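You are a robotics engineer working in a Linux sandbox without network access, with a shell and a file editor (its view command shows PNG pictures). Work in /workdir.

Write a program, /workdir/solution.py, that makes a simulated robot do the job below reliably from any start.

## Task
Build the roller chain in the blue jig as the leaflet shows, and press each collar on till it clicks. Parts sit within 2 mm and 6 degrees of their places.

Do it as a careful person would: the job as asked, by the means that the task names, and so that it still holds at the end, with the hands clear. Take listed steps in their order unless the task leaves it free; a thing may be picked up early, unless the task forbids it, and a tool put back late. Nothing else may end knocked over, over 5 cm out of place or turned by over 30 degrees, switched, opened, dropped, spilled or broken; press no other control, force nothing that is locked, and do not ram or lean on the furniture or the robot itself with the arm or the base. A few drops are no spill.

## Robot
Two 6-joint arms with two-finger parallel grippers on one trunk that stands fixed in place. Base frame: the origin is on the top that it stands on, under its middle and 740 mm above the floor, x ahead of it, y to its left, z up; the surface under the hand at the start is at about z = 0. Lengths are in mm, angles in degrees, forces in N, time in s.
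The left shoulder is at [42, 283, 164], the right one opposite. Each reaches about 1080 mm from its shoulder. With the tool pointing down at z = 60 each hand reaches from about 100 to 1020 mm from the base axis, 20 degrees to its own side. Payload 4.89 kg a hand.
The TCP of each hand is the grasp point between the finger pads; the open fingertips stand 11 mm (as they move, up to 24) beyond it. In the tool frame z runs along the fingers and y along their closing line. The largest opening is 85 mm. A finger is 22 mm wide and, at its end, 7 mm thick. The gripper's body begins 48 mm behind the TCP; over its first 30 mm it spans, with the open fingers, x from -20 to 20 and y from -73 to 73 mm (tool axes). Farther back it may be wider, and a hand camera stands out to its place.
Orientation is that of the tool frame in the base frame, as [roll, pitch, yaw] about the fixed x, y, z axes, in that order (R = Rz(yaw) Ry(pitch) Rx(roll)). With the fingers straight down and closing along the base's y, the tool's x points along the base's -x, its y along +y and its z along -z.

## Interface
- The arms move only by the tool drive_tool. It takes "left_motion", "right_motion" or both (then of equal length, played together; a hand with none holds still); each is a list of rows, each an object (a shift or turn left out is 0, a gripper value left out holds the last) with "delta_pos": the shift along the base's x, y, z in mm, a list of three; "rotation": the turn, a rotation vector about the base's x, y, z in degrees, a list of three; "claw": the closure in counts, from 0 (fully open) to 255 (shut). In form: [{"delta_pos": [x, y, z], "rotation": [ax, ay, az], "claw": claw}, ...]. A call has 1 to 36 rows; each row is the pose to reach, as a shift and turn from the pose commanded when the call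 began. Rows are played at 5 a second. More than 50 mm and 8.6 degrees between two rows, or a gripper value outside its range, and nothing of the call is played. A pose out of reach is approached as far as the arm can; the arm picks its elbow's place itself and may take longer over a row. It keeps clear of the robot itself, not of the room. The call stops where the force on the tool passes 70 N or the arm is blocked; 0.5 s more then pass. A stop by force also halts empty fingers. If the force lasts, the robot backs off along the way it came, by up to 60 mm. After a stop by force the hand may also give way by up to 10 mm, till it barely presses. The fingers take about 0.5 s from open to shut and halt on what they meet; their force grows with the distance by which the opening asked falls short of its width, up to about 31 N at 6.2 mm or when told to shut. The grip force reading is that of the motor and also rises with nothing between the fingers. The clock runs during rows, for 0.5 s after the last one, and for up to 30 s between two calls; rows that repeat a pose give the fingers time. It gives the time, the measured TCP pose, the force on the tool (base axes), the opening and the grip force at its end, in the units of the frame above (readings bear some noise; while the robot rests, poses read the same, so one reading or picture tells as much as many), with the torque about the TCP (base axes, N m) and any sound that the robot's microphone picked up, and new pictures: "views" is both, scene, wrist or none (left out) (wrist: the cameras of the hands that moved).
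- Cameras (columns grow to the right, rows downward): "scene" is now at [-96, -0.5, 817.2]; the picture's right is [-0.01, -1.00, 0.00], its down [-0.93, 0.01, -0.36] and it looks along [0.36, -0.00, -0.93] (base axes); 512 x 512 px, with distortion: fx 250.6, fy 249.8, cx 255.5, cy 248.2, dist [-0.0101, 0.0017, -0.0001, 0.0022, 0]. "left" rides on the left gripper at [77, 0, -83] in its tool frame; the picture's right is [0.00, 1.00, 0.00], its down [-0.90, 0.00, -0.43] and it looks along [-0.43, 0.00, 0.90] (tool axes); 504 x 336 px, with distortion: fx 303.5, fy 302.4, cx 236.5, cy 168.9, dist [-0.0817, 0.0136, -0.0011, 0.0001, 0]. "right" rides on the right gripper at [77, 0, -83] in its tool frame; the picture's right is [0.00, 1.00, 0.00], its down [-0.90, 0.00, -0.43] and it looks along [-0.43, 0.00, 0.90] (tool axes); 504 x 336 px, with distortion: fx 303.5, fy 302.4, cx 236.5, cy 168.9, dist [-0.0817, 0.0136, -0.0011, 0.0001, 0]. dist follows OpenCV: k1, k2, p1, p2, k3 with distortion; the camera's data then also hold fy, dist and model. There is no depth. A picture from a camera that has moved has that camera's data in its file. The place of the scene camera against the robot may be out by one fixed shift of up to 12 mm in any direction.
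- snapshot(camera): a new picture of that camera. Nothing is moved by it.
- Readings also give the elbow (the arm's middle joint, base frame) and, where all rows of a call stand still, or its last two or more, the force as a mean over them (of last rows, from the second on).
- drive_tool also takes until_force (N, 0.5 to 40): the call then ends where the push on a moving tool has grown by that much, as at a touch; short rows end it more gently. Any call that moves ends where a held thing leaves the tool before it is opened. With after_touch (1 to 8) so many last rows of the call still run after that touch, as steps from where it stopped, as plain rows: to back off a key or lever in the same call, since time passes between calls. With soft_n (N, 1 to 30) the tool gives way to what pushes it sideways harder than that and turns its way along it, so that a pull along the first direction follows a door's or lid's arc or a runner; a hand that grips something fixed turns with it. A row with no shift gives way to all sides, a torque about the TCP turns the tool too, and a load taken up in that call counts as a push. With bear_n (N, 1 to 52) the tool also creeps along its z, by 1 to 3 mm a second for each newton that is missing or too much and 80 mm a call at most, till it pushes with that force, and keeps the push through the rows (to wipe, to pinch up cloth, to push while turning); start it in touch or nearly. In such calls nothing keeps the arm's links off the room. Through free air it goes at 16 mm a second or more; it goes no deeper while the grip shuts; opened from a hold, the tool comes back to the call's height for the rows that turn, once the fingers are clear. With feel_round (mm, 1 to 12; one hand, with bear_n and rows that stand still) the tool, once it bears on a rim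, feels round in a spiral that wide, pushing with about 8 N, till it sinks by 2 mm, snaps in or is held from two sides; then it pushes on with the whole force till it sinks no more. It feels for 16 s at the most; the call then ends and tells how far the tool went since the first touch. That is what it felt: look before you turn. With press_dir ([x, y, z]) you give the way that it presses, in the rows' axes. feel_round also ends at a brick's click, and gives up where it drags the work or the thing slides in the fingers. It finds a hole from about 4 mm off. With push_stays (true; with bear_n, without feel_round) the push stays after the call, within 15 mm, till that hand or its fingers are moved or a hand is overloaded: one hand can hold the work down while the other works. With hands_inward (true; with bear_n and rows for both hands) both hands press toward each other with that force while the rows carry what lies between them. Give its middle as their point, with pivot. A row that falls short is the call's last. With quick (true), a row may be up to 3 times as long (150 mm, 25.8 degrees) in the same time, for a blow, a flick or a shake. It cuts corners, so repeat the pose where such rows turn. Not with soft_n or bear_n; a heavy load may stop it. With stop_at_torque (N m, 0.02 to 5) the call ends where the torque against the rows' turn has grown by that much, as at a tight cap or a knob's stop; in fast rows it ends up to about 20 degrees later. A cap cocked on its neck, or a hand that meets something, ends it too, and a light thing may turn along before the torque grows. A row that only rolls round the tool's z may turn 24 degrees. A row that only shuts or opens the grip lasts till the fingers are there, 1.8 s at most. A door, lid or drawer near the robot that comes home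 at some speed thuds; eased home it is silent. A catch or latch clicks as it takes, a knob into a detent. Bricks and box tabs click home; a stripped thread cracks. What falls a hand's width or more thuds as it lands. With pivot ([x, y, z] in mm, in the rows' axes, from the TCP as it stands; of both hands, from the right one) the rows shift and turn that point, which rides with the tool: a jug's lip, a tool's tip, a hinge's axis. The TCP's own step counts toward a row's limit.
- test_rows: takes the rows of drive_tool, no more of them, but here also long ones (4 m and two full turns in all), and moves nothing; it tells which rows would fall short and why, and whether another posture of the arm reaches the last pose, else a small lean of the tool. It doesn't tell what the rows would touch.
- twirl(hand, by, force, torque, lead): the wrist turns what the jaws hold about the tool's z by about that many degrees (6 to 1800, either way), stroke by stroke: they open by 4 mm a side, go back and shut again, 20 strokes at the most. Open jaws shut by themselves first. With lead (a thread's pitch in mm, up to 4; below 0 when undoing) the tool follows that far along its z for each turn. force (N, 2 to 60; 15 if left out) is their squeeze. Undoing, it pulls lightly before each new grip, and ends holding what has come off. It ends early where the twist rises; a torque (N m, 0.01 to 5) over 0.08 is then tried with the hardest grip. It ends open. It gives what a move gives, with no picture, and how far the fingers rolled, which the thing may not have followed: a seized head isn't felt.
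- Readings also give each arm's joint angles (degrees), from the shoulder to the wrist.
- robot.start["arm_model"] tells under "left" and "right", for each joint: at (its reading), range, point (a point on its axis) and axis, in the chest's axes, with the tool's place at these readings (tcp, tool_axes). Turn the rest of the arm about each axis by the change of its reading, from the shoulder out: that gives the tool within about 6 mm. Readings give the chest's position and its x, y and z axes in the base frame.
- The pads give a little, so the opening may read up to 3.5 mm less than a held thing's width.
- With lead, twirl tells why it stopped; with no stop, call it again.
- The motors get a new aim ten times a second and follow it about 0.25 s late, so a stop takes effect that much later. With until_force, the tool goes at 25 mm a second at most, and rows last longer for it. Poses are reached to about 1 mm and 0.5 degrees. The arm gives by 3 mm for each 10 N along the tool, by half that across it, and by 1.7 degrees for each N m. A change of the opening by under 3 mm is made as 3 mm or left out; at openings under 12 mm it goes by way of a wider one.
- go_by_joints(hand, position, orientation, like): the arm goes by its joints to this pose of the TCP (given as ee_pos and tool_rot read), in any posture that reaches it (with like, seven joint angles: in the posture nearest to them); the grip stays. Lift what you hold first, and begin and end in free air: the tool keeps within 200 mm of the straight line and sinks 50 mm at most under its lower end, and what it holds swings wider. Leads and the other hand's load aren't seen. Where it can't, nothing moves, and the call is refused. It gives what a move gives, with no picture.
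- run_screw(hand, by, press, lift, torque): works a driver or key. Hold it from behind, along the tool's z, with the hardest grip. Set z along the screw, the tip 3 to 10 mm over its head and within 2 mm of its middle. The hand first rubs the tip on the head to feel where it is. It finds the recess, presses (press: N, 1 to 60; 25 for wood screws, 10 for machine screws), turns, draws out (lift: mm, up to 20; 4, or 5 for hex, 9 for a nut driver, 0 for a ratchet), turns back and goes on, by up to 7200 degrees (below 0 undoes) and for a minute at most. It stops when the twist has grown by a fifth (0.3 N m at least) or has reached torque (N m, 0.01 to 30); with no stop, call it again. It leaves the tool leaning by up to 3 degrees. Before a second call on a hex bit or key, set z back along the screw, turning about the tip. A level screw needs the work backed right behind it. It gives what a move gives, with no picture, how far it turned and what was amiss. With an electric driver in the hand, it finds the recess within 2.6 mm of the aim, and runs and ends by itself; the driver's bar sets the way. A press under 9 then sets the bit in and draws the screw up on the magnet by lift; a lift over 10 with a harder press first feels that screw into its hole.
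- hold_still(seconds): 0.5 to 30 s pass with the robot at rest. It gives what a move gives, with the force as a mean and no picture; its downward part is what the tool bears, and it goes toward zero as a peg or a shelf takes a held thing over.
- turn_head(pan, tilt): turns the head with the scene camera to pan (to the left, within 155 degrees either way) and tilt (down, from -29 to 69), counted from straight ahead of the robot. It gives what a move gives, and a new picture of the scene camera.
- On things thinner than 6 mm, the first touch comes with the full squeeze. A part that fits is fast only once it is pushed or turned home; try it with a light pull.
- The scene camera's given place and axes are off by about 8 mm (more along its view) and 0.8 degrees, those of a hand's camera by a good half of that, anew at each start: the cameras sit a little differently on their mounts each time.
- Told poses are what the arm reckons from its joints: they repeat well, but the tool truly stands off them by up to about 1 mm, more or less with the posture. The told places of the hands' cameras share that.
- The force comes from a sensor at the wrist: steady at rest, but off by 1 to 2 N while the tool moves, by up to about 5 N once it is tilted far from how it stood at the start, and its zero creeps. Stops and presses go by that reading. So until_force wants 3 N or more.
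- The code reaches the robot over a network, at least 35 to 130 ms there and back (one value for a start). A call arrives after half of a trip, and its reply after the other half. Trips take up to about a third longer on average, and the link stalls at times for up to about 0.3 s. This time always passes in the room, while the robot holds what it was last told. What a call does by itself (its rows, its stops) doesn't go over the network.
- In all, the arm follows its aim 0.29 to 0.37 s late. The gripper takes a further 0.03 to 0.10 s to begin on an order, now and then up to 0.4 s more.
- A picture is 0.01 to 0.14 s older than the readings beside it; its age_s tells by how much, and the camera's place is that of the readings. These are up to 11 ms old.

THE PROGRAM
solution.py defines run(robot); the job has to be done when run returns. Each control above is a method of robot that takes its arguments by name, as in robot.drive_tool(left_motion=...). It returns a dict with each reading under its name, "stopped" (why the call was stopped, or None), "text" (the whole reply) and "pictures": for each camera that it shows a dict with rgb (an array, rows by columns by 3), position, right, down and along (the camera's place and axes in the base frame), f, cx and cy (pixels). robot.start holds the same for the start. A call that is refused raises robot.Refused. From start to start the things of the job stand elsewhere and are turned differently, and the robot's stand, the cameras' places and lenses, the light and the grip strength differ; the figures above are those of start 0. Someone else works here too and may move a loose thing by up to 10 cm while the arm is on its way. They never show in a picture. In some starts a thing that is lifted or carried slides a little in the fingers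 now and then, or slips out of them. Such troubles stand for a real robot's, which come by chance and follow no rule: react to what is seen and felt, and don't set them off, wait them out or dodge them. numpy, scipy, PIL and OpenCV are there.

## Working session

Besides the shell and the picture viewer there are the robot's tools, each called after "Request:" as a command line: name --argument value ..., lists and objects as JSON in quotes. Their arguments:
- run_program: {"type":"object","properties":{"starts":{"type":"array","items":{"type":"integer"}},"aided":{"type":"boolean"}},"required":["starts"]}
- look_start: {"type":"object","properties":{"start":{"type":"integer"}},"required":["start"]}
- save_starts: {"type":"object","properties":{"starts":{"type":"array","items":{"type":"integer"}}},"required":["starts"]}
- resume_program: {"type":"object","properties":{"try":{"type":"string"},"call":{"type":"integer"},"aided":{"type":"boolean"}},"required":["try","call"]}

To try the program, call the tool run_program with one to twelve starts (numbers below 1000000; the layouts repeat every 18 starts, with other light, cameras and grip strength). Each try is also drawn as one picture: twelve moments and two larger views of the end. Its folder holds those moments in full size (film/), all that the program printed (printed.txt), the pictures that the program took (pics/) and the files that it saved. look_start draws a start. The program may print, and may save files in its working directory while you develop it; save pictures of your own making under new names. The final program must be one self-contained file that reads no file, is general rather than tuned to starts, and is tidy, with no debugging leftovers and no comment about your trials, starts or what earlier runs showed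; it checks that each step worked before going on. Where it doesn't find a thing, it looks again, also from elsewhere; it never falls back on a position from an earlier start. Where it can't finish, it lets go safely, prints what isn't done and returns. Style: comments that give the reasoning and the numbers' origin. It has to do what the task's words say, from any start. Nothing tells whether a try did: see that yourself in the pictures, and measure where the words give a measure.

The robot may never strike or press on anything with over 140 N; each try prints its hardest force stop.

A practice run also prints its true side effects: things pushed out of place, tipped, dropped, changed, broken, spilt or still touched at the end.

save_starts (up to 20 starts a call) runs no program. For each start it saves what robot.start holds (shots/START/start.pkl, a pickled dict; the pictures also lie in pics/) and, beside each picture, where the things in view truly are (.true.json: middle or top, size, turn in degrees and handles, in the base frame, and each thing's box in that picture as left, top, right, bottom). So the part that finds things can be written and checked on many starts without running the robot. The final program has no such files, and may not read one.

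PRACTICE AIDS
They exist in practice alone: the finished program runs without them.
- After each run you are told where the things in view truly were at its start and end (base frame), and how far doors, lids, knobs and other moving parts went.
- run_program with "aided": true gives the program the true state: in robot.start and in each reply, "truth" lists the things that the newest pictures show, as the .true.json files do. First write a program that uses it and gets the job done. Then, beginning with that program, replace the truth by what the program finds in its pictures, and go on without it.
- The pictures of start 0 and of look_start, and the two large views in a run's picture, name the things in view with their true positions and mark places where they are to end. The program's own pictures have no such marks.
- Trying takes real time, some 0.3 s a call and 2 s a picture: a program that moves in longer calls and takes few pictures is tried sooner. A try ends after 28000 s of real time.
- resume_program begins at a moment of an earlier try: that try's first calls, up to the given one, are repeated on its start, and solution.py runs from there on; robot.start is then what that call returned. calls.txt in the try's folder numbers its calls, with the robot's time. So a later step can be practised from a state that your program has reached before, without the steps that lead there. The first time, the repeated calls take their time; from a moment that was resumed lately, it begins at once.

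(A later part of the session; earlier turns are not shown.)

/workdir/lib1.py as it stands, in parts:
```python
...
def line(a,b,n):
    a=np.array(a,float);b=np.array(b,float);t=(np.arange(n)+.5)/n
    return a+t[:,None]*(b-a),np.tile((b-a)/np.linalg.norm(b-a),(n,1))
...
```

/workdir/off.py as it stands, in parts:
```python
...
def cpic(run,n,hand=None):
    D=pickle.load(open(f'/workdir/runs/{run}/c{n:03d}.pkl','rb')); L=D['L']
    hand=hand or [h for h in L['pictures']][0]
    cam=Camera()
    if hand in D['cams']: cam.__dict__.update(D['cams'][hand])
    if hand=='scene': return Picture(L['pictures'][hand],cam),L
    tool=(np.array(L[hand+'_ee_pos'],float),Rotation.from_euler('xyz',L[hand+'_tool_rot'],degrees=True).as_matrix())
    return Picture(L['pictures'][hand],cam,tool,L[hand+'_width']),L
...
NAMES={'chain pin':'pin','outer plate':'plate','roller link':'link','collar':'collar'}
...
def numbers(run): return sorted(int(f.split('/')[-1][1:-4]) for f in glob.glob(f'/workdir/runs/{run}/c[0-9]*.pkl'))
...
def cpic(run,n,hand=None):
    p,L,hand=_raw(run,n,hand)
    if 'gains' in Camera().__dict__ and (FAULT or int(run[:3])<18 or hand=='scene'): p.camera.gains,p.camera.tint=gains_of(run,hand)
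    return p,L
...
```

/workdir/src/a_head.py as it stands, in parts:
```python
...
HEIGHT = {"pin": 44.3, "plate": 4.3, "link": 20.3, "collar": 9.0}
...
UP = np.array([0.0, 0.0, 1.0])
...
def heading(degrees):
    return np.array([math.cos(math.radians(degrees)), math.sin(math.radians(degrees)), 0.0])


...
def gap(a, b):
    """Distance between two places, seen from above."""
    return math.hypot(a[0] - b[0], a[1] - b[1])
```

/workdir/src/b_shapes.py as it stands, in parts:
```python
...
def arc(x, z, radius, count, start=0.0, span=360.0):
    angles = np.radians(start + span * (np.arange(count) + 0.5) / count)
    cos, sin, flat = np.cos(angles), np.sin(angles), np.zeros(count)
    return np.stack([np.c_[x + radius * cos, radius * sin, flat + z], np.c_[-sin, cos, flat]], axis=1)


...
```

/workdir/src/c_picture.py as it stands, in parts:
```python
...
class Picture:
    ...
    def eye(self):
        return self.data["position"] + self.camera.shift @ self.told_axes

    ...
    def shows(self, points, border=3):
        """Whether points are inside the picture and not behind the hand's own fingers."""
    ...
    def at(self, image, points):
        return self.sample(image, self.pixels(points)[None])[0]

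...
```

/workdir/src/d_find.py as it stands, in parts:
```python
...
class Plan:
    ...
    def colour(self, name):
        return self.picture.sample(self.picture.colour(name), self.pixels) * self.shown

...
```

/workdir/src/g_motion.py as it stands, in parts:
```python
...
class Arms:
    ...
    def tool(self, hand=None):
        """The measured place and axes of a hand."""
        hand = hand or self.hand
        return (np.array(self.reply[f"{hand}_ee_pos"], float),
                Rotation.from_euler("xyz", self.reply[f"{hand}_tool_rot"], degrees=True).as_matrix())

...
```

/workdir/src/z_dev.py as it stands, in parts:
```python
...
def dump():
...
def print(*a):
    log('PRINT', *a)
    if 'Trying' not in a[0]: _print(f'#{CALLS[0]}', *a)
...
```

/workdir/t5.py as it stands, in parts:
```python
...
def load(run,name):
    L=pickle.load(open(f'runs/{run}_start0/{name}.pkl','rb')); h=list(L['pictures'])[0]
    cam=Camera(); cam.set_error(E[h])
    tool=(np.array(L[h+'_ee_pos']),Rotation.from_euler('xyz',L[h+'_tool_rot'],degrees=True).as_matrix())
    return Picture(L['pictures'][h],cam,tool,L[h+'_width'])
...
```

```bash
cd /workdir && sed -n 290,560p src/i_job.py; cat src/z_dev.py; cat off.py t57.py
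```

```text
            other = OTHER[arms.hand]
            if self.best_grasp(part, seat, [other]) or (
                    self.best_push(part, other)[0] + 10 < self.best_push(part, arms.hand)[0]):
                part = self.examine(part, seat, [other])
        grasp = self.best_grasp(part, seat, [arms.hand])
        # Where it won't come, pushes take turns with two grasps each.
        if grasp is None or len(tried_on(part, self.failed_grasps)) > 2 + 2 * len(tried_on(part, self.nudges)):
            self.nudge(part)
            raise Trouble(f"the {part.kind} had to be pushed free")
        pose = unwound(arms.hand, grasp.pose)
        self.failed_grasps.append((part.middle, pose))
        arms.travel(at_height(pose, pose[2] + HEIGHT[part.kind] + 15), opening=grasp.opening)
        # A plate is so thin that its floor is felt for, where that was only estimated.
        unsure = part.kind == "plate" and part.floor > 1 and not grasp.exact
        if arms.go(at_height(pose, pose[2] - 5 * unsure), step=5, touch=5):
            # Fingers that met a floor but are well down the part's sides can still lift it.
            short = arms.tool()[0][2] - pose[2]
            tips = pose[2] + short + (finger_points(grasp.width) @ tool_axes(pose)[2]).min()
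            if short > 3 and (short > 8 or tips > part.body[:, 2].max() - 2):
                raise Trouble(f"the fingers met something on the way to the {part.kind}")
            grasp.exact &= short <= 3
            # The tips swing forward as they shut, which mustn't press them into that floor.
            swing = tip_reach(grasp.width) - tip_reach(grasp.opening)
            if swing > 2:
                arms.rise(arms.pose[2] + swing - 0.5)
        try:
            # Taken by an eye or a head, a part may slide on to its waist or shank.
            arms.grip(grasp.width, max(grasp.width - 6, WIDTH[part.kind]))
        except Trouble:
            arms.release(grasp.opening)
            raise
        bench.loose.remove(part)
        self.held, self.grasp = squared(part.into(*arms.tool())), grasp

    # ----- Putting it down -----

    @property
    def carrying_height(self):
        return max(HOVER_Z, CLEAR_Z + np.linalg.norm(self.held.body[:, ::2], axis=1).max()
                   if abs(self.grasp.pose[4]) > 10 else CLEAR_Z + self.held.body[:, 2].max())

    def free_place(self, pitch):
        """The nearest pose that puts the held part on free mat, where the left arm reaches it well."""
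        def can_be_stood_up(pose):
            grasp = self.best_grasp(settled(self.held.out_of(pose[:3], tool_axes(pose))), None, least=6)
            return grasp is not None and grasp.rights and grasp.cost < 70

        arms, bench, level = self.arms, self.bench, hanging(self.held, pitch)
        fingers = finger_points(arms.width) @ tool_axes(make_pose((0, 0, 0), 0, pitch))[2]
        offset = -np.r_[level.middle[:2], min(level.floor, fingers.min())]
        space = cv2.distanceTransform(bench.bare.astype(np.uint8), cv2.DIST_L2, 5)[::8, ::8] * bench.CELL
        for other in bench.loose:
            space = np.minimum(space, np.linalg.norm(self.cells[..., None, :2] - other.body[::4, :2], axis=3).min(2))
        space -= 0 if level.kind in ROUND else PITCH / 2
        costs = np.linalg.norm(self.cells - arms.pose[:3] * (1, 1, 0), axis=2) + 12 * np.maximum(0, 55 - space)
        for spot in self.cells[space > 25][np.argsort(costs[space > 25])]:
            if min(arms.room("left", make_pose(spot + z * UP, yaw)) for z in (30, 130) for yaw in (0, -90)) < COMFORT:
                continue
            poses = [unwound(arms.hand, make_pose(spot + turn(UP, yaw) @ offset, yaw, pitch))
                     for yaw in arms.pose[3] + np.arange(0, 360, 20)]
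            poses = [pose for pose in poses
                     if all(arms.room(arms.hand, at_height(pose, z), arms.width) > 18 for z in (pose[2], 120))]
            relief = Relief(bench, spot) if poses else None
            for pose in sorted(poses, key=lambda pose: abs(pose[3] - arms.pose[3])):
                if relief.room(pose, self.grasp.opening) > 6 and (not level.lying or can_be_stood_up(pose)):
                    return pose
        return None

    def set_aside(self):
        """Stands the held part upright on the mat; where the arm can't lean so far, it is only moved."""
        arms, pitch = self.arms, float(np.clip(upright_pitch(self.held), *PITCH_RANGE))
        pitches = (pitch, 0.8 * pitch, self.grasp.pose[4]) if self.grasp.rights else (self.grasp.pose[4],)
        pose = next((pose for pose in map(self.free_place, pitches) if pose is not None), None)
        if pose is None:
            raise Trouble("there is no free place on the mat")
        arms.travel(at_height(pose, pose[2] + 14), self.carrying_height)
        arms.go(at_height(pose, pose[2] - 8), step=2.5, touch=4)
        self.bench.loose.append(settled(self.held.out_of(*arms.tool())))
        self.let_go()
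        self.detour += DETOUR / 2
        arms.rise()

    def let_go(self):
        """A grasp counts as failed until it has brought its part to a place."""
        self.arms.release(self.grasp.opening)
        self.failed_grasps.pop()

    def has_slid(self):
        """Whether the newest picture shows the held part elsewhere in the fingers than it was taken."""
        picture = self.arms.picture
        expected = self.held.out_of(*picture.tool)
        found = fit_part([picture], expected, (2, 0.4, 0.3, 0, 4, 0.5), (5, 3, 2, 1.5), picture.tool[1])
        moved = np.linalg.norm(picture.pixels(found.body) - picture.pixels(expected.body), axis=1)
        return found.score < 0.55 or moved.mean() > 4

    def insert(self, seat):
        """Lowers the held part on to its seat by feel and lets go, unless it has slid or won't go on."""
        arms, kind = self.arms, self.held.kind
        pose = unwound(arms.hand, self.seating(arms.hand, self.held, seat, arms.pose[3])[1])
        way_in = JIG_TOP - POCKET_FLOOR if kind == "pin" else PIN_TOP - seat.origin[2]
        arms.clicked = False
        try:
            arms.travel(at_height(pose, self.carrying_height), self.carrying_height, look=True)
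            if self.has_slid():
                raise Trouble(f"the {kind} has slid in the fingers")
            # The part's place is least sure along the fingers' width, so a miss is sought there first.
            for shift in ((0, 0), (1, 0), (-1, 0), (0, 0.8), (0, -0.8), (2, 0), (-2, 0)):
                aim = pose + np.r_[tool_axes(pose)[:, :2] @ shift * (0.8 if kind == "pin" else 1.3), 0, 0]
                over = at_height(aim, pose[2] + way_in + 5)
                arms.go(over)
                arms.go(at_height(aim, pose[2] - 2), step=3, touch=6)
                # A pin that missed stands 3.8 mm higher, on the pocket's rim; the others 12 mm or more.
                if arms.tool()[0][2] - pose[2] < (2.6 if kind == "pin" else 4):
                    break
                arms.rise(over[2])
            else:
                raise Trouble(f"the {kind} wouldn't go on to its seat")
            self.let_go()
        except Slipped:
            # Lost over its seat, it may have dropped on to it.
            if gap(arms.pose, pose) > 30:
                raise
            self.shaken = True
        arms.rise()
        arms.go(at_height(pose, HOVER_Z), opening=self.grasp.opening, look=True)
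        if not self.sits(seat):
            raise Slipped(f"the {kind} isn't on its seat")
        self.set_filled([*self.filled, seat])

    def sits(self, seat):
        """Whether the newest picture shows a part on that seat."""
        picture, target = self.arms.picture, seat.out_of(*self.jigs[self.arms.hand])
        found = fit_part([picture], target, (1.5, 1.5, 0, 0, 0, 0 if seat.kind in ROUND else 2), (4, 3, 2, 1.5))
        # An empty pocket or a bare pin has round edges too, but not the part's colour.
        colour = picture.at(picture.colour(COLOUR[seat.kind]), found.origin + FACE[seat.kind] @ found.axes.T)
        return found.score > 0.58 and colour.mean() > 0.5 and gap(found.origin, target.origin) < 2.2

    def set_filled(self, seats):
        self.filled, self.bench.built = seats, [seat.out_of(*self.bench.jig) for seat in seats]
        self.looks_left, self.detour = LOOKS, DETOUR

    def over(self, seat):
        """A roomy pose over a seat for the working hand, turned as little as need be."""
        arms = self.arms
        place = seat.out_of(*self.jigs[arms.hand]).origin
        poses = [unwound(arms.hand, make_pose((*place[:2], HOVER_Z), yaw))
                 for yaw in arms.pose[3] + np.arange(0, 360, 30)]
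        return min(poses, key=lambda pose: cramp(arms.room(arms.hand, pose)) + abs(pose[3] - arms.pose[3]) / 30)

    def check_pins(self):
        """A falling part may have knocked over a pin that no plate holds yet."""
        for seat in self.filled:
            held = any(other.kind == "plate" and gap(other.origin, seat.origin) < PITCH for other in self.filled)
            if seat.kind == "pin" and not held:
                self.arms.travel(self.over(seat), opening=85, look=True)
                if not self.sits(seat):
                    self.set_filled([other for other in self.filled if other is not seat])
                    self.suspect(self.arms.pose)
        self.shaken = False

    def press(self, seat):
        """A gripped collar slides in the pads before it clicks, so the fingertips push on its top."""
        arms = self.arms
        pose = at_height(self.over(seat), seat.top[2] + tip_reach(0))
        # Collars click at about 21 N; 40 N is the most that a touch may be set to.
        for force in (30, 36, 40):
            if arms.clicked:
                break
            arms.travel(at_height(pose, pose[2] + 10), opening=2 * SHANK_RADIUS + 3)
            # The arm gives 0.3 mm for each N, so the aim lies that much deeper.
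            arms.go(at_height(pose, pose[2] - 0.3 * force - 4), step=1.5, touch=force)
            arms.rise()
        self.clicks[seat] = arms.clicked

    # ----- The steps -----

    def handiest(self, parts, seat):
        def cost(part):
            grasp = self.best_grasp(part, seat, least=-math.inf)
            unsure = 200 * (1 - part.score) + 100 * len(self.bench.doubts(part))
            return grasp.cost + gap(part.middle, self.arms.pose) / 40 + unsure if grasp else math.inf
        return min(parts, key=cost)

    def work_on(self, seat):
        """Does the next thing that this seat needs."""
        arms, bench = self.arms, self.bench
        if arms.holding:
            return self.set_aside()
        if seat in self.filled:
            return self.press(seat)
        self.search()
        if not any(part.kind == seat.kind for part in bench.trusted()):
            self.unsearched = 1.0 * self.mat
            self.search()
        wanted = {other.kind for other in SEATS if other not in self.filled}
        blocking = [part for part in bench.trusted() if part.kind in wanted and bench.in_the_way(part)]
        parts = [part for part in bench.loose if part.kind == seat.kind]
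        if blocking:
            self.take(self.handiest(blocking, None), None)
        elif self.shaken:
            self.check_pins()
        elif parts:
            self.take(self.handiest(parts, seat), seat)
            if self.grasp.exact:
                self.insert(seat)
        else:
            raise GiveUp(f"no {seat.kind} was found")

    def next_seat(self):
        done = {kind: self.clicks if kind == "collar" else self.filled for kind in NEEDED}
        return next((seat for seat in SEATS if seat not in done[seat.kind]), None)

    def build(self):
        """Works on the first seat of the leaflet that isn't done, until none is left."""
        tries = Counter()
        while seat := self.next_seat():
            tries[seat] += 1
            if tries[seat] > TRIES:
                raise GiveUp(f"a {seat.kind} couldn't be put in")
            try:
                self.work_on(seat)
            except Trouble as trouble:
                print(f"Trying again, as {trouble}.")
                if isinstance(trouble, Slipped):
                    self.suspect(self.arms.pose)
                    self.looks_left = max(self.looks_left, LOOKS // 2)
                    self.shaken |= gap(self.arms.pose, self.bench.jig[0]) < 200
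                    if self.held.kind == "plate":
                        self.bench.plate_falls.append(self.arms.pose)
                with suppress(Trouble):
                    self.arms.rise()

    def finish(self):
        """Puts down what is still held, if need be right where the hand is, and parks."""
        arms = self.arms
        with suppress(Trouble):
            if arms.holding:
                self.set_aside()
        with suppress(Trouble):
            if arms.holding:
                arms.go(at_height(arms.pose, 10), step=4, touch=4)
        with suppress(Trouble):
            if arms.holding:
                arms.release(self.grasp.opening)
            arms.rise()
            if self.bench:
                arms.travel(parked(arms.hand, 0))

    def report(self):
        missing = Counter(seat.kind for seat in SEATS if seat not in self.filled)
        silent = sum(seat.kind == "collar" and not self.clicks.get(seat) for seat in self.filled)
        faults = [f"{count} {kind}(s) not put in" for kind, count in missing.items()]
        faults += [f"{silent} collar(s) not heard to click"] if silent else []
        return f"Not done: {', '.join(faults)}." if faults else "The chain is built, and every collar clicked."


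def run(robot):
    job = Job(robot)
    try:
        job.prepare()
        job.build()
    except (GiveUp, Trouble, robot.Refused) as reason:
        print(f"Giving up, as {reason}.")
    finally:
        job.finish()
    print(job.report())


# ======== development wrapper ========
import pickle, traceback, time as _time
np.set_printoptions(precision=1, suppress=True, linewidth=200)
LOG = []
def log(*a):
    LOG.append(' '.join(str(x) for x in a))
def _f(x):
    if isinstance(x, Part): return f"{x.kind}{x.middle.round(1).tolist()} y{bearing(x.axes[:,0]):.0f} l{x.lean:.0f} s{x.score:.2f}"
    if isinstance(x, Grasp): return f"G({x.hand} {x.pose.round(1).tolist()} o{x.opening} c{x.cost:.0f} {'E' if x.exact else 'rough'})"
    if isinstance(x, np.ndarray): return str(x.round(1).tolist())
    if isinstance(x, Picture): return 'pic'
    if isinstance(x, (tuple, list)): return '(' + ', '.join(_f(y) for y in x) + ')'
    if isinstance(x, float): return f'{x:.2f}'
    return str(x)
LIMIT = [560]; CALLS = [0]; JOB = []; FRESH = [False]; RNG = []; DROP = 0.0
def dump():
    import copy
    j = copy.copy(JOB[0]); j.robot = None; j.arms = copy.copy(j.arms); j.arms.robot = None
    if j.bench is None: return
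    j.bench = j.arms.bench = copy.copy(j.bench); j.bench.overviews = []
    def plain(o):
        if type(o).__module__ == __name__ or type(o).__name__ in ('Job', 'Arms', 'Bench', 'Leaflet', 'Slab', 'Part', 'Camera', 'Grasp'):
            return ('__obj__', type(o).__name__, plain(o.__dict__))
        if isinstance(o, dict): return {k: plain(v) for k, v in o.items() if k != 'pictures' and isinstance(k, str)}
        if type(o) in (list, tuple): return type(o)(plain(v) for v in o)
        return o
    import gzip
    with gzip.open(f's{CALLS[0]:03d}.pkl.gz', 'wb', 1) as f: pickle.dump(plain(j), f)
def _held(): return _f(JOB[0].held) + ' ' + _f(JOB[0].grasp)
def _wrap(owner, name, args=True):
    fn = getattr(owner, name) if isinstance(owner, type) else owner[name]
    def w(*a, **k):
        b = a[1:] if isinstance(owner, type) else a
        try: r = fn(*a, **k)
        except Exception as e:
            log(f"#{CALLS[0]} {name}", _f(b) if args else '', 'RAISED', repr(e)); dump(); raise
        if name == 'take': FRESH[0] = True
        log(f"#{CALLS[0]} {name}", _f(b) if args else '', '->', _held() if name == 'take' else _f(r)); return r
    setattr(owner, name, w) if isinstance(owner, type) else owner.__setitem__(name, w)
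for _n in ('look_at', 'take', 'nudge', 'set_aside', 'has_slid', 'insert', 'sits', 'press', 'handiest', 'check_pins'): _wrap(Job, _n)
for _n in ('measure', 'calibrate'): _wrap(globals(), _n, False)
class Spy:
    def __init__(s, r): s.r, s.start, s.Refused, s.n = r, r.start, r.Refused, 0
    def __getattr__(s, n):
        def f(**k):
            h = 'left' if 'left_motion' in k else 'right'
            s.n += 1
            if s.n == LIMIT[0]: raise GiveUp('dev limit')
            drop = n == 'drive_tool' and JOB[0].arms.holding and FRESH[0] and 'until_force' not in k and len(k[h + '_motion']) > 4
            if drop: FRESH[0] = False
            if drop and RNG[0].random() < DROP * (1 if JOB[0].held.kind == 'plate' else 0.2):
                rows = k[h + '_motion']; m = int(RNG[0].integers(3, min(len(rows), 11)))
                rows = [dict(r) for r in rows[:m + 2]]
                for r in rows[m - 1:]: r['claw'] = claw_for(min(85, JOB[0].arms.holding + 12))
                s.r.drive_tool(**{h + '_motion': rows}, views='none')
                L = dict(s.r.drive_tool(**{h + '_motion': [{'claw': 255}] * 4}, views='wrist')); CALLS[0] += 2
                L['stopped'] = 'injected'; log('DROPPED', JOB[0].held.kind, [(t['centre'], t['yaw'], t['tilt']) for t in L.get('truth', []) if JOB[0].held.kind in t['name'] and 'centre' in t and gap(t['centre'], L[h + '_ee_pos']) < 100 and t['name'][-4:] not in ('rest', 'oard')])
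            else:
                L = getattr(s.r, n)(**k); CALLS[0] += 1
            extra = [l[:130] for l in L['text'].split('\n') if l.startswith('heard') or 'out of reach' in l or (l.startswith('stopped') and 'as much as was asked' not in l)]
            if n == 'drive_tool':
                log(f"   #{CALLS[0]} t{L['time']:.0f} {h[0]} n{len(k[h+'_motion'])}", L[h + '_ee_pos'], f"y{wrap(L[h+'_tool_rot'][2]-180):.0f} w{L[h+'_width']}", 'F' + str(L[h + '_wrist_force']) if 'until_force' in k or 'bear_n' in k else '', 'TOUCH' if L['stopped'] else '', 'PIC' if L.get('pictures') else '', *extra)
            if L.get('pictures'):
                pickle.dump({'L': L, 'cams': {h: c.__dict__ for h, c in JOB[0].arms.cameras.items()}}, open(f'c{CALLS[0]:03d}.pkl', 'wb'))
            return L
        return f
_init = Job.__init__
def _init2(self, robot): JOB.append(self); _init(self, robot)
Job.__init__ = _init2
_print = print
def print(*a):
    log('PRINT', *a)
    if 'Trying' not in a[0]: _print(f'#{CALLS[0]}', *a)
_run = run
def run(robot):
    RNG.append(np.random.default_rng(int(1000 * np.abs(robot.start['left_ee_pos']).sum())))
    try: _run(Spy(robot))
    except Exception: log(traceback.format_exc()); _print(traceback.format_exc()[-600:])
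    finally:
        open('log.txt', 'w').write('\n'.join(LOG))
        j = JOB[0]; _print('time', j.arms.reply['time'], 'calls', CALLS[0])
        pickle.dump({'jigs': j.jigs, 'cams': {h: c.__dict__ for h, c in j.arms.cameras.items()}}, open('cal.pkl', 'wb'))
import glob,json,pickle,numpy as np,cv2,sys,time
from PIL import Image, ImageDraw
import lib0,data
from scipy.optimize import least_squares
src=''.join(open(f).read() for f in sorted(glob.glob('/workdir/src/[a-z]_*.py')) if not f.endswith('z_dev.py'))
exec(compile(src,'sol','exec'),globals())
np.set_printoptions(precision=2,suppress=True,linewidth=160)
def tool_of(d):
    A=np.array([d['right'],d['down'],d['along']]); R=A.T@CAMERA_AXES
    return d['position']-R@CAMERA_PLACE,R
def pic(path,cam,opening=85.):
    d=lib0.load(path[:-4] if path.endswith('.png') else path); return Picture(d,cam,None if 'scene' in path else tool_of(d),opening)
def draw(p,parts,sc=2,col=None):
    im=cv2.resize(p.data['rgb'],None,fx=sc,fy=sc,interpolation=cv2.INTER_CUBIC)
    for q in parts:
        O=placed(seen_outline(p,q),q.origin,q.axes) if hasattr(q,'kind') else q
        U=(p.pixels(O[:,0])+.5)*sc-.5
        for u in U:
            if 0<=u[0]<im.shape[1]-1 and 0<=u[1]<im.shape[0]-1: im[int(round(u[1])),int(round(u[0]))]=col or (255,0,0)
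        if hasattr(q,'kind'): cv2.putText(im,f'{q.kind[:3]} {q.score:.2f}',(int(U[:,0].max()),int(U[:,1].mean())),0,.4,(255,255,0))
    return im
def sheet(ims,cols,out='/workdir/v/a.png'):
    h=max(i.shape[0] for i in ims); w=max(i.shape[1] for i in ims); W=Image.new('RGB',(w*cols,h*((len(ims)+cols-1)//cols)))
    for k,i in enumerate(ims): W.paste(Image.fromarray(np.ascontiguousarray(i)),(k%cols*w,k//cols*h))
    W.save(out)
def cpic(run,n,hand=None):
    D=pickle.load(open(f'/workdir/runs/{run}/c{n:03d}.pkl','rb')); L=D['L']
    hand=hand or [h for h in L['pictures']][0]
    cam=Camera()
    if hand in D['cams']: cam.__dict__.update(D['cams'][hand])
    if hand=='scene': return Picture(L['pictures'][hand],cam),L
    tool=(np.array(L[hand+'_ee_pos'],float),Rotation.from_euler('xyz',L[hand+'_tool_rot'],degrees=True).as_matrix())
    return Picture(L['pictures'][hand],cam,tool,L[hand+'_width']),L
def lab(im,t):
    im=np.ascontiguousarray(im); cv2.putText(im,str(t),(4,14),0,.5,(255,255,0)); return im
def state(run,n):
    import gzip
    def un(o):
        if type(o) is tuple and len(o)==3 and isinstance(o[0],str) and o[0]=='__obj__':
            x=object.__new__(globals()[o[1]]); x.__dict__.update(un(o[2])); return x
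        if isinstance(o,dict): return {k:un(v) for k,v in o.items()}
        if type(o) in (list,tuple): return type(o)(un(v) for v in o)
        return o
    j=un(pickle.load(gzip.open(f'/workdir/runs/{run}/s{n:03d}.pkl.gz'))); j.arms.bench=j.bench; return j
NAMES={'chain pin':'pin','outer plate':'plate','roller link':'link','collar':'collar'}
def crop(p,c,half=45,sc=2,parts=()):
    u=p.pixels(np.array(c,float)); im=draw(p,parts,sc); x,y=(u*sc).astype(int); h=half*sc
    im=np.pad(im,((h,h),(h,h),(0,0))); return np.ascontiguousarray(im[y:y+2*h,x:x+2*h])
def odd(runs,kind=None):
    for run in runs:
        for f in sorted(glob.glob(f'/workdir/runs/{run}/c[0-9]*.pkl')):
            n=int(f[-7:-4])
            if n<20: continue
            p,L=cpic(run,n)
            if p.tool is None: continue
            for t in L.get('truth',[]):
                if t['name'] in NAMES and 20<t['tilt']<160 and t['centre'][2]<50 and kind in(None,NAMES[t['name']]) and p.shows(np.array([t['centre']],float),15)[0]: yield run,n,p,t
# ---- camera faults for the benchmark, and gains for old runs ----
import os
FAULT=os.environ.get('FAULT','')
def degrade(rgb,seed=0):
    if not FAULT: return rgb
    x=rgb.astype(np.float32)
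    for f in FAULT.split(','):
        k,v=f.split('='); v=float(v)
        if k in 'rgb': x[...,'rgb'.index(k)]*=v
        if k=='e': x*=v
        if k=='s': x=cv2.GaussianBlur(x,(0,0),v)
        if k=='n': x+=np.random.default_rng(seed).normal(0,v,x.shape)
    return x.clip(0,255).round().astype(np.uint8)
def _raw(run,n,hand=None):
    D=pickle.load(open(f'/workdir/runs/{run}/c{n:03d}.pkl','rb')); L=D['L']
    hand=hand or [h for h in L['pictures']][0]
    L['pictures'][hand]['rgb']=degrade(L['pictures'][hand]['rgb'],n)
    cam=Camera()
    if hand in D['cams']: cam.__dict__.update(D['cams'][hand])
    if hand=='scene': return Picture(L['pictures'][hand],cam),L,hand
    tool=(np.array(L[hand+'_ee_pos'],float),Rotation.from_euler('xyz',L[hand+'_tool_rot'],degrees=True).as_matrix())
    return Picture(L['pictures'][hand],cam,tool,L[hand+'_width']),L,hand
def numbers(run): return sorted(int(f.split('/')[-1][1:-4]) for f in glob.glob(f'/workdir/runs/{run}/c[0-9]*.pkl'))
@cache
def first_pictures(run):
    P={}
    last=[int(l.split()[0][1:]) for l in open(f'/workdir/runs/{run}/log.txt') if ' calibrate ' in l]
    for n in numbers(run)[:30]:
        if last and n>last[-1]: break
        p,L,h=_raw(run,n); P.setdefault(h,[]).append(p)
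    return {h:ps[:5] for h,ps in P.items()}
@cache
def gains_of(run,hand):
    ps=first_pictures(run)[hand]; cam=Camera(); cal=pickle.load(open(f'/workdir/runs/{run}/cal.pkl','rb'))
    if hand!='scene': cam.shift,cam.rotation=cal['cams'][hand]['shift'],cal['cams'][hand]['rotation']
    ps=[Picture(p.data,cam,p.tool,p.opening) for p in ps]; balance(ps)
    if hand!='scene':
        face=placed(np.concatenate([segment((-140,y,JIG_TOP),(140,y,JIG_TOP),30) for y in (-18,18)]),*cal['jigs'][hand])[:,0]
        cam.tint=float(np.median(np.concatenate([p.at(p.chroma,face)[p.shows(face)] for p in ps])[:,0]))+.35
    return cam.gains,cam.tint
def cpic(run,n,hand=None):
    p,L,hand=_raw(run,n,hand)
    if 'gains' in Camera().__dict__ and (FAULT or int(run[:3])<18 or hand=='scene'): p.camera.gains,p.camera.tint=gains_of(run,hand)
    return p,L
def job_at(run):
    """A job after its survey, from a stored run."""
    class Stub: start=pickle.load(open('/workdir/shots/0/start.pkl','rb'))
    cal=pickle.load(open(f'/workdir/runs/{run}/cal.pkl','rb')); ns=numbers(run)
    scene,_=cpic(run,ns[0],'scene'); align(scene,cal['jigs']['left'])
    j=Job(Stub); j.bench=j.arms.bench=B=Bench(scene,cal['jigs']['left']); j.jigs=cal['jigs']
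    j.cells=B.points[::8,::8]
    first=int(next(l for l in open(f'/workdir/runs/{run}/log.txt') if ' handiest ' in l).split()[0][1:])
    for n in ns[1:]:
        if n<=first:
            p,L=cpic(run,n)
            if p.tool[0][2]>150: B.note(p)
    j.arms.hand='left'; j.arms.aims['left']=(B.jig[0]+100*UP,tool_axes(make_pose((0,0,0),-90)))
    return j
def slabs_at(run,n):
    import os
    f=f'/workdir/runs/{run}/slabs{n}.pkl'
    slabs=[Slab("wood", REST_SOLIDS, 0.0), Slab("white", BOARD_SOLIDS, BOARD_TOP)]
    if os.path.exists(f):
        for s,v in zip(slabs,pickle.load(open(f,'rb'))): s.values=v
        return slabs
    for k in numbers(run)[1:]:
        if 21<k<=n:
            p,L=cpic(run,k)
            for s in slabs: s.follow(p)
    pickle.dump([s.values for s in slabs],open(f,'wb'))
    return slabs
def state2(run,n):
    j=state(run,n)
    if not hasattr(j.bench,'slabs'):
        j.bench.slabs=slabs_at(run,n); j.failed_grasps=[]; j.nudges=[]
    j.detour=getattr(j,"detour",80)
    j.arms.idle={hand: np.concatenate([*arm_balls(hand, parked(hand, IDLE_SWING)), HEAD_MOUNT]) for hand in SIDE}
    return j
def fmt(x):
    if isinstance(x, Part): return f"{x.kind}{x.middle.round(1).tolist()} y{bearing(x.axes[:,0]):.0f} l{x.lean:.0f} s{x.score:.2f}"
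    if isinstance(x, Grasp): return f"G({x.hand} {x.pose.round(1).tolist()} o{x.opening} c{x.cost:.0f} {'E' if x.exact else 'rough'})"
    return str(x)
from off import *
run=sys.argv[1]; n0=int(sys.argv[2]); c=[float(v) for v in sys.argv[3].split(',')]; ims=[]
for n in numbers(run):
    if n<n0: continue
    p,L=cpic(run,n)
    for t in L['truth']:
        if t['name'] in NAMES and gap(t['centre'],c)<25 and p.shows(np.array([t['centre']],float),20)[0]:
            plan=Plan(p); F=[q for q in find_parts(plan,True) if gap(q.middle,t['centre'])<30 and q.score>.5]
            print(n,t['centre'],t['yaw'],t['tilt'],p.tool[0].round(),[fmt(q) for q in F])
            if len(ims)<15: ims.append(lab(crop(p,t['centre'],45,3,F),n))
    if len(ims)>=15: break
sheet(ims,5)
```

```bash
cd /workdir && ls runs | sed 's/_.*//' | uniq -c | tr '\n' ' '; du -sh runs; df -h /workdir | tail -1; python3 - <<'E'
from off import *
p,L=cpic('044_start160',numbers('044_start160')[-1])
for t in L['truth']: print(t)
E
```

```text
      1 002       1 003       1 004       1 005      12 006       1 007       2 008       1 009       4 010       4 011       8 012       3 013       1 014      10 015       1 016      12 017       1 018       1 019       1 020       1 021       1 022       1 023       1 024       1 025       1 026       1 027       1 028       1 029      12 030      12 031      12 032       1 033       1 034       1 035       1 036       1 037       1 038       1 039      12 040      12 041       1 042       1 043      12 044 9.7G	runs
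/dev/vda        252G   12G   71G  14% /
{'name': 'chain pin', 'centre': [265.0, -65.0, 32.0], 'size': [14.0, 14.0, 44.0], 'yaw': 9.0, 'tilt': 0, 'foot_top_z': [10.0, 54.0]}
{'name': 'outer plate', 'centre': [265.0, -90.0, 40.0], 'size': [74.0, 24.0, 4.0], 'yaw': -90.0, 'tilt': 0, 'foot_top_z': [38.0, 42.0]}
{'name': 'chain pin', 'centre': [265.0, -115.0, 32.0], 'size': [14.0, 14.0, 44.0], 'yaw': -8.0, 'tilt': 0, 'foot_top_z': [10.0, 54.0]}
{'name': 'outer plate', 'centre': [280.0, -229.0, 2.0], 'size': [74.0, 24.0, 4.0], 'yaw': -39.0, 'tilt': 0, 'foot_top_z': [0.0, 4.0]}
{'name': 'chain pin', 'centre': [265.0, -15.0, 32.0], 'size': [14.0, 14.0, 44.0], 'yaw': 97.0, 'tilt': 0, 'foot_top_z': [10.0, 54.0]}
{'name': 'outer plate', 'centre': [266.0, -90.0, 16.0], 'size': [74.0, 24.0, 4.0], 'yaw': -90.0, 'tilt': 0, 'foot_top_z': [14.0, 18.0]}
{'name': 'chain pin', 'centre': [265.0, 35.0, 32.0], 'size': [14.0, 14.0, 44.0], 'yaw': -13.0, 'tilt': 0, 'foot_top_z': [10.0, 54.0]}
{'name': 'outer plate', 'centre': [265.0, 10.0, 16.0], 'size': [74.0, 24.0, 4.0], 'yaw': -90.0, 'tilt': 0, 'foot_top_z': [14.0, 18.0]}
{'name': 'roller link', 'centre': [265.0, 60.0, 28.0], 'size': [74.0, 24.0, 20.0], 'yaw': 90.0, 'tilt': 0, 'foot_top_z': [18.0, 38.0]}
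{'name': 'roller link', 'centre': [265.0, -40.0, 28.0], 'size': [74.0, 24.0, 20.0], 'yaw': -90.0, 'tilt': 0, 'foot_top_z': [18.0, 38.0]}
{'name': 'roller link', 'centre': [265.0, -140.0, 28.0], 'size': [74.0, 24.0, 20.0], 'yaw': -90.0, 'tilt': 0, 'foot_top_z': [18.0, 38.0]}
{'name': 'collar', 'centre': [436.0, 270.0, 5.0], 'size': [17.0, 17.0, 9.0], 'yaw': -89.0, 'tilt': 0, 'foot_top_z': [0.0, 9.0]}
{'name': 'collar', 'centre': [206.0, 34.0, 5.0], 'size': [17.0, 17.0, 9.0], 'yaw': 67.0, 'tilt': 0, 'foot_top_z': [0.0, 9.0]}
{'name': 'collar', 'centre': [72.0, 178.0, 5.0], 'size': [17.0, 17.0, 9.0], 'yaw': 26.0, 'tilt': 0, 'foot_top_z': [0.0, 9.0]}
{'name': 'plate rest', 'centre': [316.0, -333.0, 8.0], 'size': [84.0, 176.0, 16.0], 'yaw': -61.0, 'tilt': 0, 'foot_top_z': [0.0, 16.0]}
{'name': 'leaflet', 'centre': [559.0, -13.0, 133.0], 'size': [420.0, 193.0, 265.0], 'yaw': -90.0, 'tilt': 0, 'foot_top_z': [0.0, 265.0]}
```

```bash
cd /workdir && cat > t60.py <<'E'
from off import *
rows=[]
runs=sorted(os.path.basename(r) for b in sys.argv[1].split(',') for r in glob.glob(f'/workdir/runs/{b}_*'))
for run in runs:
    for n in numbers(run):
        if n<24: continue
        try: p,L=cpic(run,n)
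        except Exception as e: continue
        if p.tool is None: continue
        T=[t for t in L.get('truth',[]) if NAMES.get(t['name']) in('plate','link') and (t['tilt']<4 or t['tilt']>176) and t['centre'][2]<30]
        jig=[t for t in L.get('truth',[]) if 'jig' in t['name']]
        for t in T:
            c=np.array(t['centre'],float); kind=NAMES[t['name']]
            if abs(c[0]-265)<4 and c[2]>14 and abs(abs(t['yaw'])-90)<3: continue
            if abs(c[0]-215)<4 and c[2]>14 and abs(abs(t['yaw'])-90)<3: continue
            if gap(c,p.tool[0])<30 and p.tool[0][2]<60: continue
            top=c+HEIGHT[kind]/2*UP; d=heading(t['yaw'])
            a,b=top-25*d,top+25*d; face=np.linspace(a,b,13)[2:-2]
            if not p.shows(np.array([a,b,top]),12).all(): continue
            if p.at(p.colour('grey'),face).mean()<.7: continue
            red,blue=np.median(p.at(p.chroma,face),axis=0)-(p.camera.tint,0)
            g=np.median(p.at(p.smooth,face)[:,1]); raw=np.median(p.at(p.raw,face),axis=0)
            beside=np.concatenate([face+19*heading(t['yaw']+s) for s in (90,-90)])
            on_rest=p.at(p.colour('wood'),beside).mean()>.25
            ring=np.concatenate([arc(0,0,r,24)[:,0] for r in (45,55,70)])+c*(1,1,0)
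            w=p.at(p.colour('mat'),ring)*p.shows(ring); loc=np.average(p.at(p.smooth,ring)[:,1],weights=w+1e-6)
            rows.append((run,n,kind,red,blue,g,p.mat_brightness,loc,on_rest,*raw,c[2],p.eye[2]))
pickle.dump(rows,open(f'/workdir/kind_{sys.argv[2]}.pkl','wb')); print(len(rows))
E
(timeout 550 python3 t60.py 044,040,030,017 a &  timeout 550 python3 t60.py 041,031,032 b; wait)
```

```text
1868
3657
```

```bash
cd /workdir && cat > t61.py <<'E'
import pickle,numpy as np,matplotlib
E
python3 - <<'E'
import pickle,numpy as np,cv2
from collections import Counter
R=pickle.load(open('kind_a.pkl','rb'))+pickle.load(open('kind_b.pkl','rb'))
run=np.array([r[0] for r in R]); n=np.array([r[1] for r in R]); pl=np.array([r[2]=='plate' for r in R])
X=np.array([r[3:] for r in R],float); red,blue,g,mat,loc,rest,rr,rg,rb,z,ez=X.T
s=g/mat+5*(red-blue)+.5*rest
print(len(R),pl.sum())
print('plates wrong',Counter(run[pl&(s<=1.95)])); print('links wrong',Counter(run[~pl&(s>1.95)]))
im=np.zeros((700,1400,3),np.uint8)+30
for k in range(len(R)):
    col=(255,80,80) if pl[k] and not rest[k] else (255,200,60) if pl[k] else (80,160,255)
    cv2.circle(im,(int(g[k]/mat[k]*170),int(350-(red[k]-blue[k])*1200)),1,col,-1)
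    cv2.circle(im,(700+int(max(rr[k],rg[k],rb[k])*2.6),int(690-g[k]/mat[k]*170)),1,col,-1)
cv2.line(im,(int(1.95*170-5*.29*170),int(350-.29*1200)),(int(1.95*170+5*.29*170),int(350+.29*1200)),(255,255,255))
from PIL import Image; Image.fromarray(im).save('v/a.png')
for k in np.where(pl&(s<=1.95))[0][:40]: print(run[k],n[k],X[k].round(2))
print()
for k in np.where(~pl&(s>1.95))[0][:40]: print(run[k],n[k],X[k].round(2))
E
```

```text
5525 3053
plates wrong Counter({np.str_('044_start160'): 36, np.str_('017_start64'): 9, np.str_('044_start159'): 4, np.str_('031_start86'): 3, np.str_('032_start128'): 3, np.str_('040_start131'): 2, np.str_('040_start140'): 2, np.str_('032_start122'): 2, np.str_('041_start146'): 2, np.str_('017_start58'): 1, np.str_('030_start83'): 1, np.str_('044_start172'): 1, np.str_('031_start100'): 1, np.str_('041_start158'): 1})
links wrong Counter()
017_start58 96 [ 1.0000e-02 -9.0000e-02  6.4460e+01  9.0160e+01  6.3480e+01  1.0000e+00
  5.6860e+01  6.0090e+01  6.0030e+01  1.8000e+01  3.0786e+02]
017_start64 166 [1.0000e-02 0.0000e+00 1.7030e+02 9.8700e+01 1.0857e+02 0.0000e+00
 1.7818e+02 1.7521e+02 2.5204e+02 2.0000e+00 2.7558e+02]
017_start64 169 [ 0.0000e+00 -1.0000e-01  1.2215e+02  1.0532e+02  1.1532e+02  0.0000e+00
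  1.2734e+02  1.2567e+02  1.8082e+02  2.0000e+00  1.7528e+02]
017_start64 172 [1.0000e-02 0.0000e+00 1.8368e+02 1.0049e+02 1.0538e+02 0.0000e+00
 1.9246e+02 1.8898e+02 2.5477e+02 2.0000e+00 2.7575e+02]
017_start64 193 [ 1.0000e-02 -0.0000e+00  1.7175e+02  9.6810e+01  9.9410e+01  0.0000e+00
  1.7978e+02  1.7670e+02  2.4968e+02  2.0000e+00  1.7505e+02]
017_start64 373 [1.0000e-02 0.0000e+00 1.7902e+02 9.7060e+01 1.0281e+02 0.0000e+00
 1.8750e+02 1.8418e+02 2.5464e+02 2.0000e+00 2.7476e+02]
017_start64 374 [1.0000e-02 0.0000e+00 1.8007e+02 1.0232e+02 1.0511e+02 0.0000e+00
 1.8860e+02 1.8527e+02 2.5464e+02 2.0000e+00 1.7566e+02]
017_start64 390 [1.0000e-02 0.0000e+00 1.8674e+02 1.0719e+02 1.0944e+02 0.0000e+00
 1.9741e+02 1.9213e+02 2.5488e+02 2.0000e+00 3.0628e+02]
017_start64 391 [1.0000e-02 0.0000e+00 1.8262e+02 1.0048e+02 1.0046e+02 0.0000e+00
 1.9098e+02 1.8789e+02 2.5491e+02 2.0000e+00 2.7617e+02]
017_start64 392 [ 1.0000e-02 -1.0000e-02  1.7118e+02  9.8190e+01  9.3250e+01  0.0000e+00
  1.7910e+02  1.7612e+02  2.4736e+02  2.0000e+00  1.7536e+02]
030_start83 275 [-3.0000e-02 -1.0000e-01  6.6350e+01  1.0098e+02  7.0830e+01  0.0000e+00
  5.1110e+01  5.4480e+01  4.8570e+01  1.8000e+01  2.7549e+02]
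040_start131 294 [-1.0000e-02 -8.0000e-02  1.6820e+02  1.0595e+02  1.0743e+02  0.0000e+00
  1.3292e+02  1.3356e+02  1.2141e+02  2.0000e+00  2.9656e+02]
040_start131 295 [-1.0000e-02 -7.0000e-02  1.7041e+02  1.0529e+02  1.2104e+02  0.0000e+00
  1.3591e+02  1.3532e+02  1.2240e+02  2.0000e+00  2.9614e+02]
040_start140 247 [-1.0000e-02 -8.0000e-02  6.4810e+01  8.5550e+01  6.0410e+01  1.0000e+00
  7.3750e+01  6.7630e+01  6.0820e+01  1.8000e+01  2.9173e+02]
040_start140 247 [-2.0000e-02 -9.0000e-02  9.3120e+01  8.5550e+01  6.4130e+01  1.0000e+00
  1.0452e+02  9.7170e+01  8.6420e+01  1.8000e+01  2.9173e+02]
044_start159 203 [ 0.0000e+00 -7.0000e-02  1.6220e+02  1.0494e+02  1.0415e+02  0.0000e+00
  1.6859e+02  1.6434e+02  1.4878e+02  2.0000e+00  1.7573e+02]
044_start159 212 [ 0.0000e+00 -7.0000e-02  1.5333e+02  9.8550e+01  9.7180e+01  0.0000e+00
  1.5887e+02  1.5535e+02  1.4058e+02  2.0000e+00  1.7504e+02]
044_start159 232 [ 0.0000e+00 -8.0000e-02  1.5571e+02  1.0183e+02  9.1910e+01  0.0000e+00
  1.6109e+02  1.5776e+02  1.4169e+02  2.0000e+00  1.7534e+02]
044_start159 237 [ 0.0000e+00 -7.0000e-02  1.5508e+02  1.1420e+02  1.0828e+02  0.0000e+00
  1.6033e+02  1.5712e+02  1.4250e+02  2.0000e+00  1.3752e+02]
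044_start160 176 [ 2.0000e-02 -0.0000e+00  1.5785e+02  9.6340e+01  9.0330e+01  0.0000e+00
  2.5487e+02  2.5493e+02  2.4939e+02  2.0000e+00  3.0738e+02]
044_start160 177 [ 2.0000e-02 -4.0000e-02  1.5772e+02  1.0183e+02  8.5510e+01  0.0000e+00
  2.5472e+02  2.5476e+02  2.3348e+02  2.0000e+00  3.0718e+02]
044_start160 181 [2.0000e-02 0.0000e+00 1.6075e+02 9.4910e+01 9.4530e+01 0.0000e+00
 2.5438e+02 2.5438e+02 2.5470e+02 2.0000e+00 2.7687e+02]
044_start160 183 [2.0000e-02 0.0000e+00 1.6068e+02 1.0712e+02 1.0780e+02 0.0000e+00
 2.5464e+02 2.5476e+02 2.5460e+02 2.0000e+00 3.0717e+02]
044_start160 184 [2.0000e-02 0.0000e+00 1.6052e+02 9.6530e+01 1.0358e+02 0.0000e+00
 2.5437e+02 2.5441e+02 2.5434e+02 2.0000e+00 3.0697e+02]
044_start160 185 [2.0000e-02 0.0000e+00 1.6076e+02 9.4520e+01 9.8910e+01 0.0000e+00
 2.5478e+02 2.5484e+02 2.5472e+02 2.0000e+00 3.0708e+02]
044_start160 187 [2.0000e-02 0.0000e+00 1.6077e+02 1.0079e+02 8.8390e+01 0.0000e+00
 2.5440e+02 2.5475e+02 2.5474e+02 2.0000e+00 2.7746e+02]
044_start160 189 [2.0000e-02 0.0000e+00 1.6067e+02 1.0414e+02 9.6190e+01 0.0000e+00
 2.5468e+02 2.5436e+02 2.5458e+02 2.0000e+00 3.0717e+02]
044_start160 190 [2.0000e-02 0.0000e+00 1.6065e+02 9.6460e+01 1.0324e+02 0.0000e+00
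 2.5423e+02 2.5476e+02 2.5454e+02 2.0000e+00 3.0677e+02]
044_start160 191 [2.0000e-02 0.0000e+00 1.6081e+02 9.3870e+01 1.0045e+02 0.0000e+00
 2.5470e+02 2.5470e+02 2.5479e+02 2.0000e+00 3.0727e+02]
044_start160 194 [ 2.0000e-02 -1.0000e-02  1.5753e+02  9.9700e+01  8.9530e+01  0.0000e+00
  2.5466e+02  2.5446e+02  2.4112e+02  2.0000e+00  3.0707e+02]
044_start160 201 [ 2.0000e-02 -2.0000e-02  1.5739e+02  9.1800e+01  8.9070e+01  0.0000e+00
  2.5419e+02  2.5423e+02  2.3795e+02  2.0000e+00  3.0760e+02]
044_start160 202 [2.0000e-02 0.0000e+00 1.6072e+02 9.2010e+01 1.0518e+02 0.0000e+00
 2.5463e+02 2.5462e+02 2.5466e+02 2.0000e+00 3.0771e+02]
044_start160 207 [2.0000e-02 0.0000e+00 1.6055e+02 8.8520e+01 9.5850e+01 0.0000e+00
 2.5433e+02 2.5477e+02 2.5438e+02 2.0000e+00 3.0790e+02]
044_start160 211 [ 2.0000e-02 -2.0000e-02  1.5765e+02  9.2820e+01  8.9560e+01  0.0000e+00
  2.5469e+02  2.5464e+02  2.3876e+02  2.0000e+00  3.0790e+02]
044_start160 230 [2.0000e-02 0.0000e+00 1.6081e+02 9.3230e+01 9.1820e+01 0.0000e+00
 2.5490e+02 2.5480e+02 2.5480e+02 2.0000e+00 2.7779e+02]
044_start160 232 [2.0000e-02 0.0000e+00 1.6056e+02 9.4290e+01 9.4980e+01 0.0000e+00
 2.5457e+02 2.5437e+02 2.5440e+02 2.0000e+00 3.0755e+02]
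044_start160 233 [2.0000e-02 0.0000e+00 1.6048e+02 9.8990e+01 8.8950e+01 0.0000e+00
 2.5473e+02 2.5450e+02 2.5428e+02 2.0000e+00 3.0809e+02]
044_start160 237 [ 2.0000e-02 -0.0000e+00  1.5761e+02  9.6380e+01  9.4050e+01  0.0000e+00
  2.5480e+02  2.5458e+02  2.4485e+02  2.0000e+00  3.0726e+02]
044_start160 239 [2.0000e-02 0.0000e+00 1.6073e+02 8.8900e+01 9.2110e+01 0.0000e+00
 2.5475e+02 2.5465e+02 2.5467e+02 2.0000e+00 3.0717e+02]
044_start160 247 [ 2.0000e-02 -5.0000e-02  1.5735e+02  9.9330e+01  7.5350e+01  0.0000e+00
  2.5477e+02  2.5415e+02  2.3279e+02  2.0000e+00  3.0746e+02]
```

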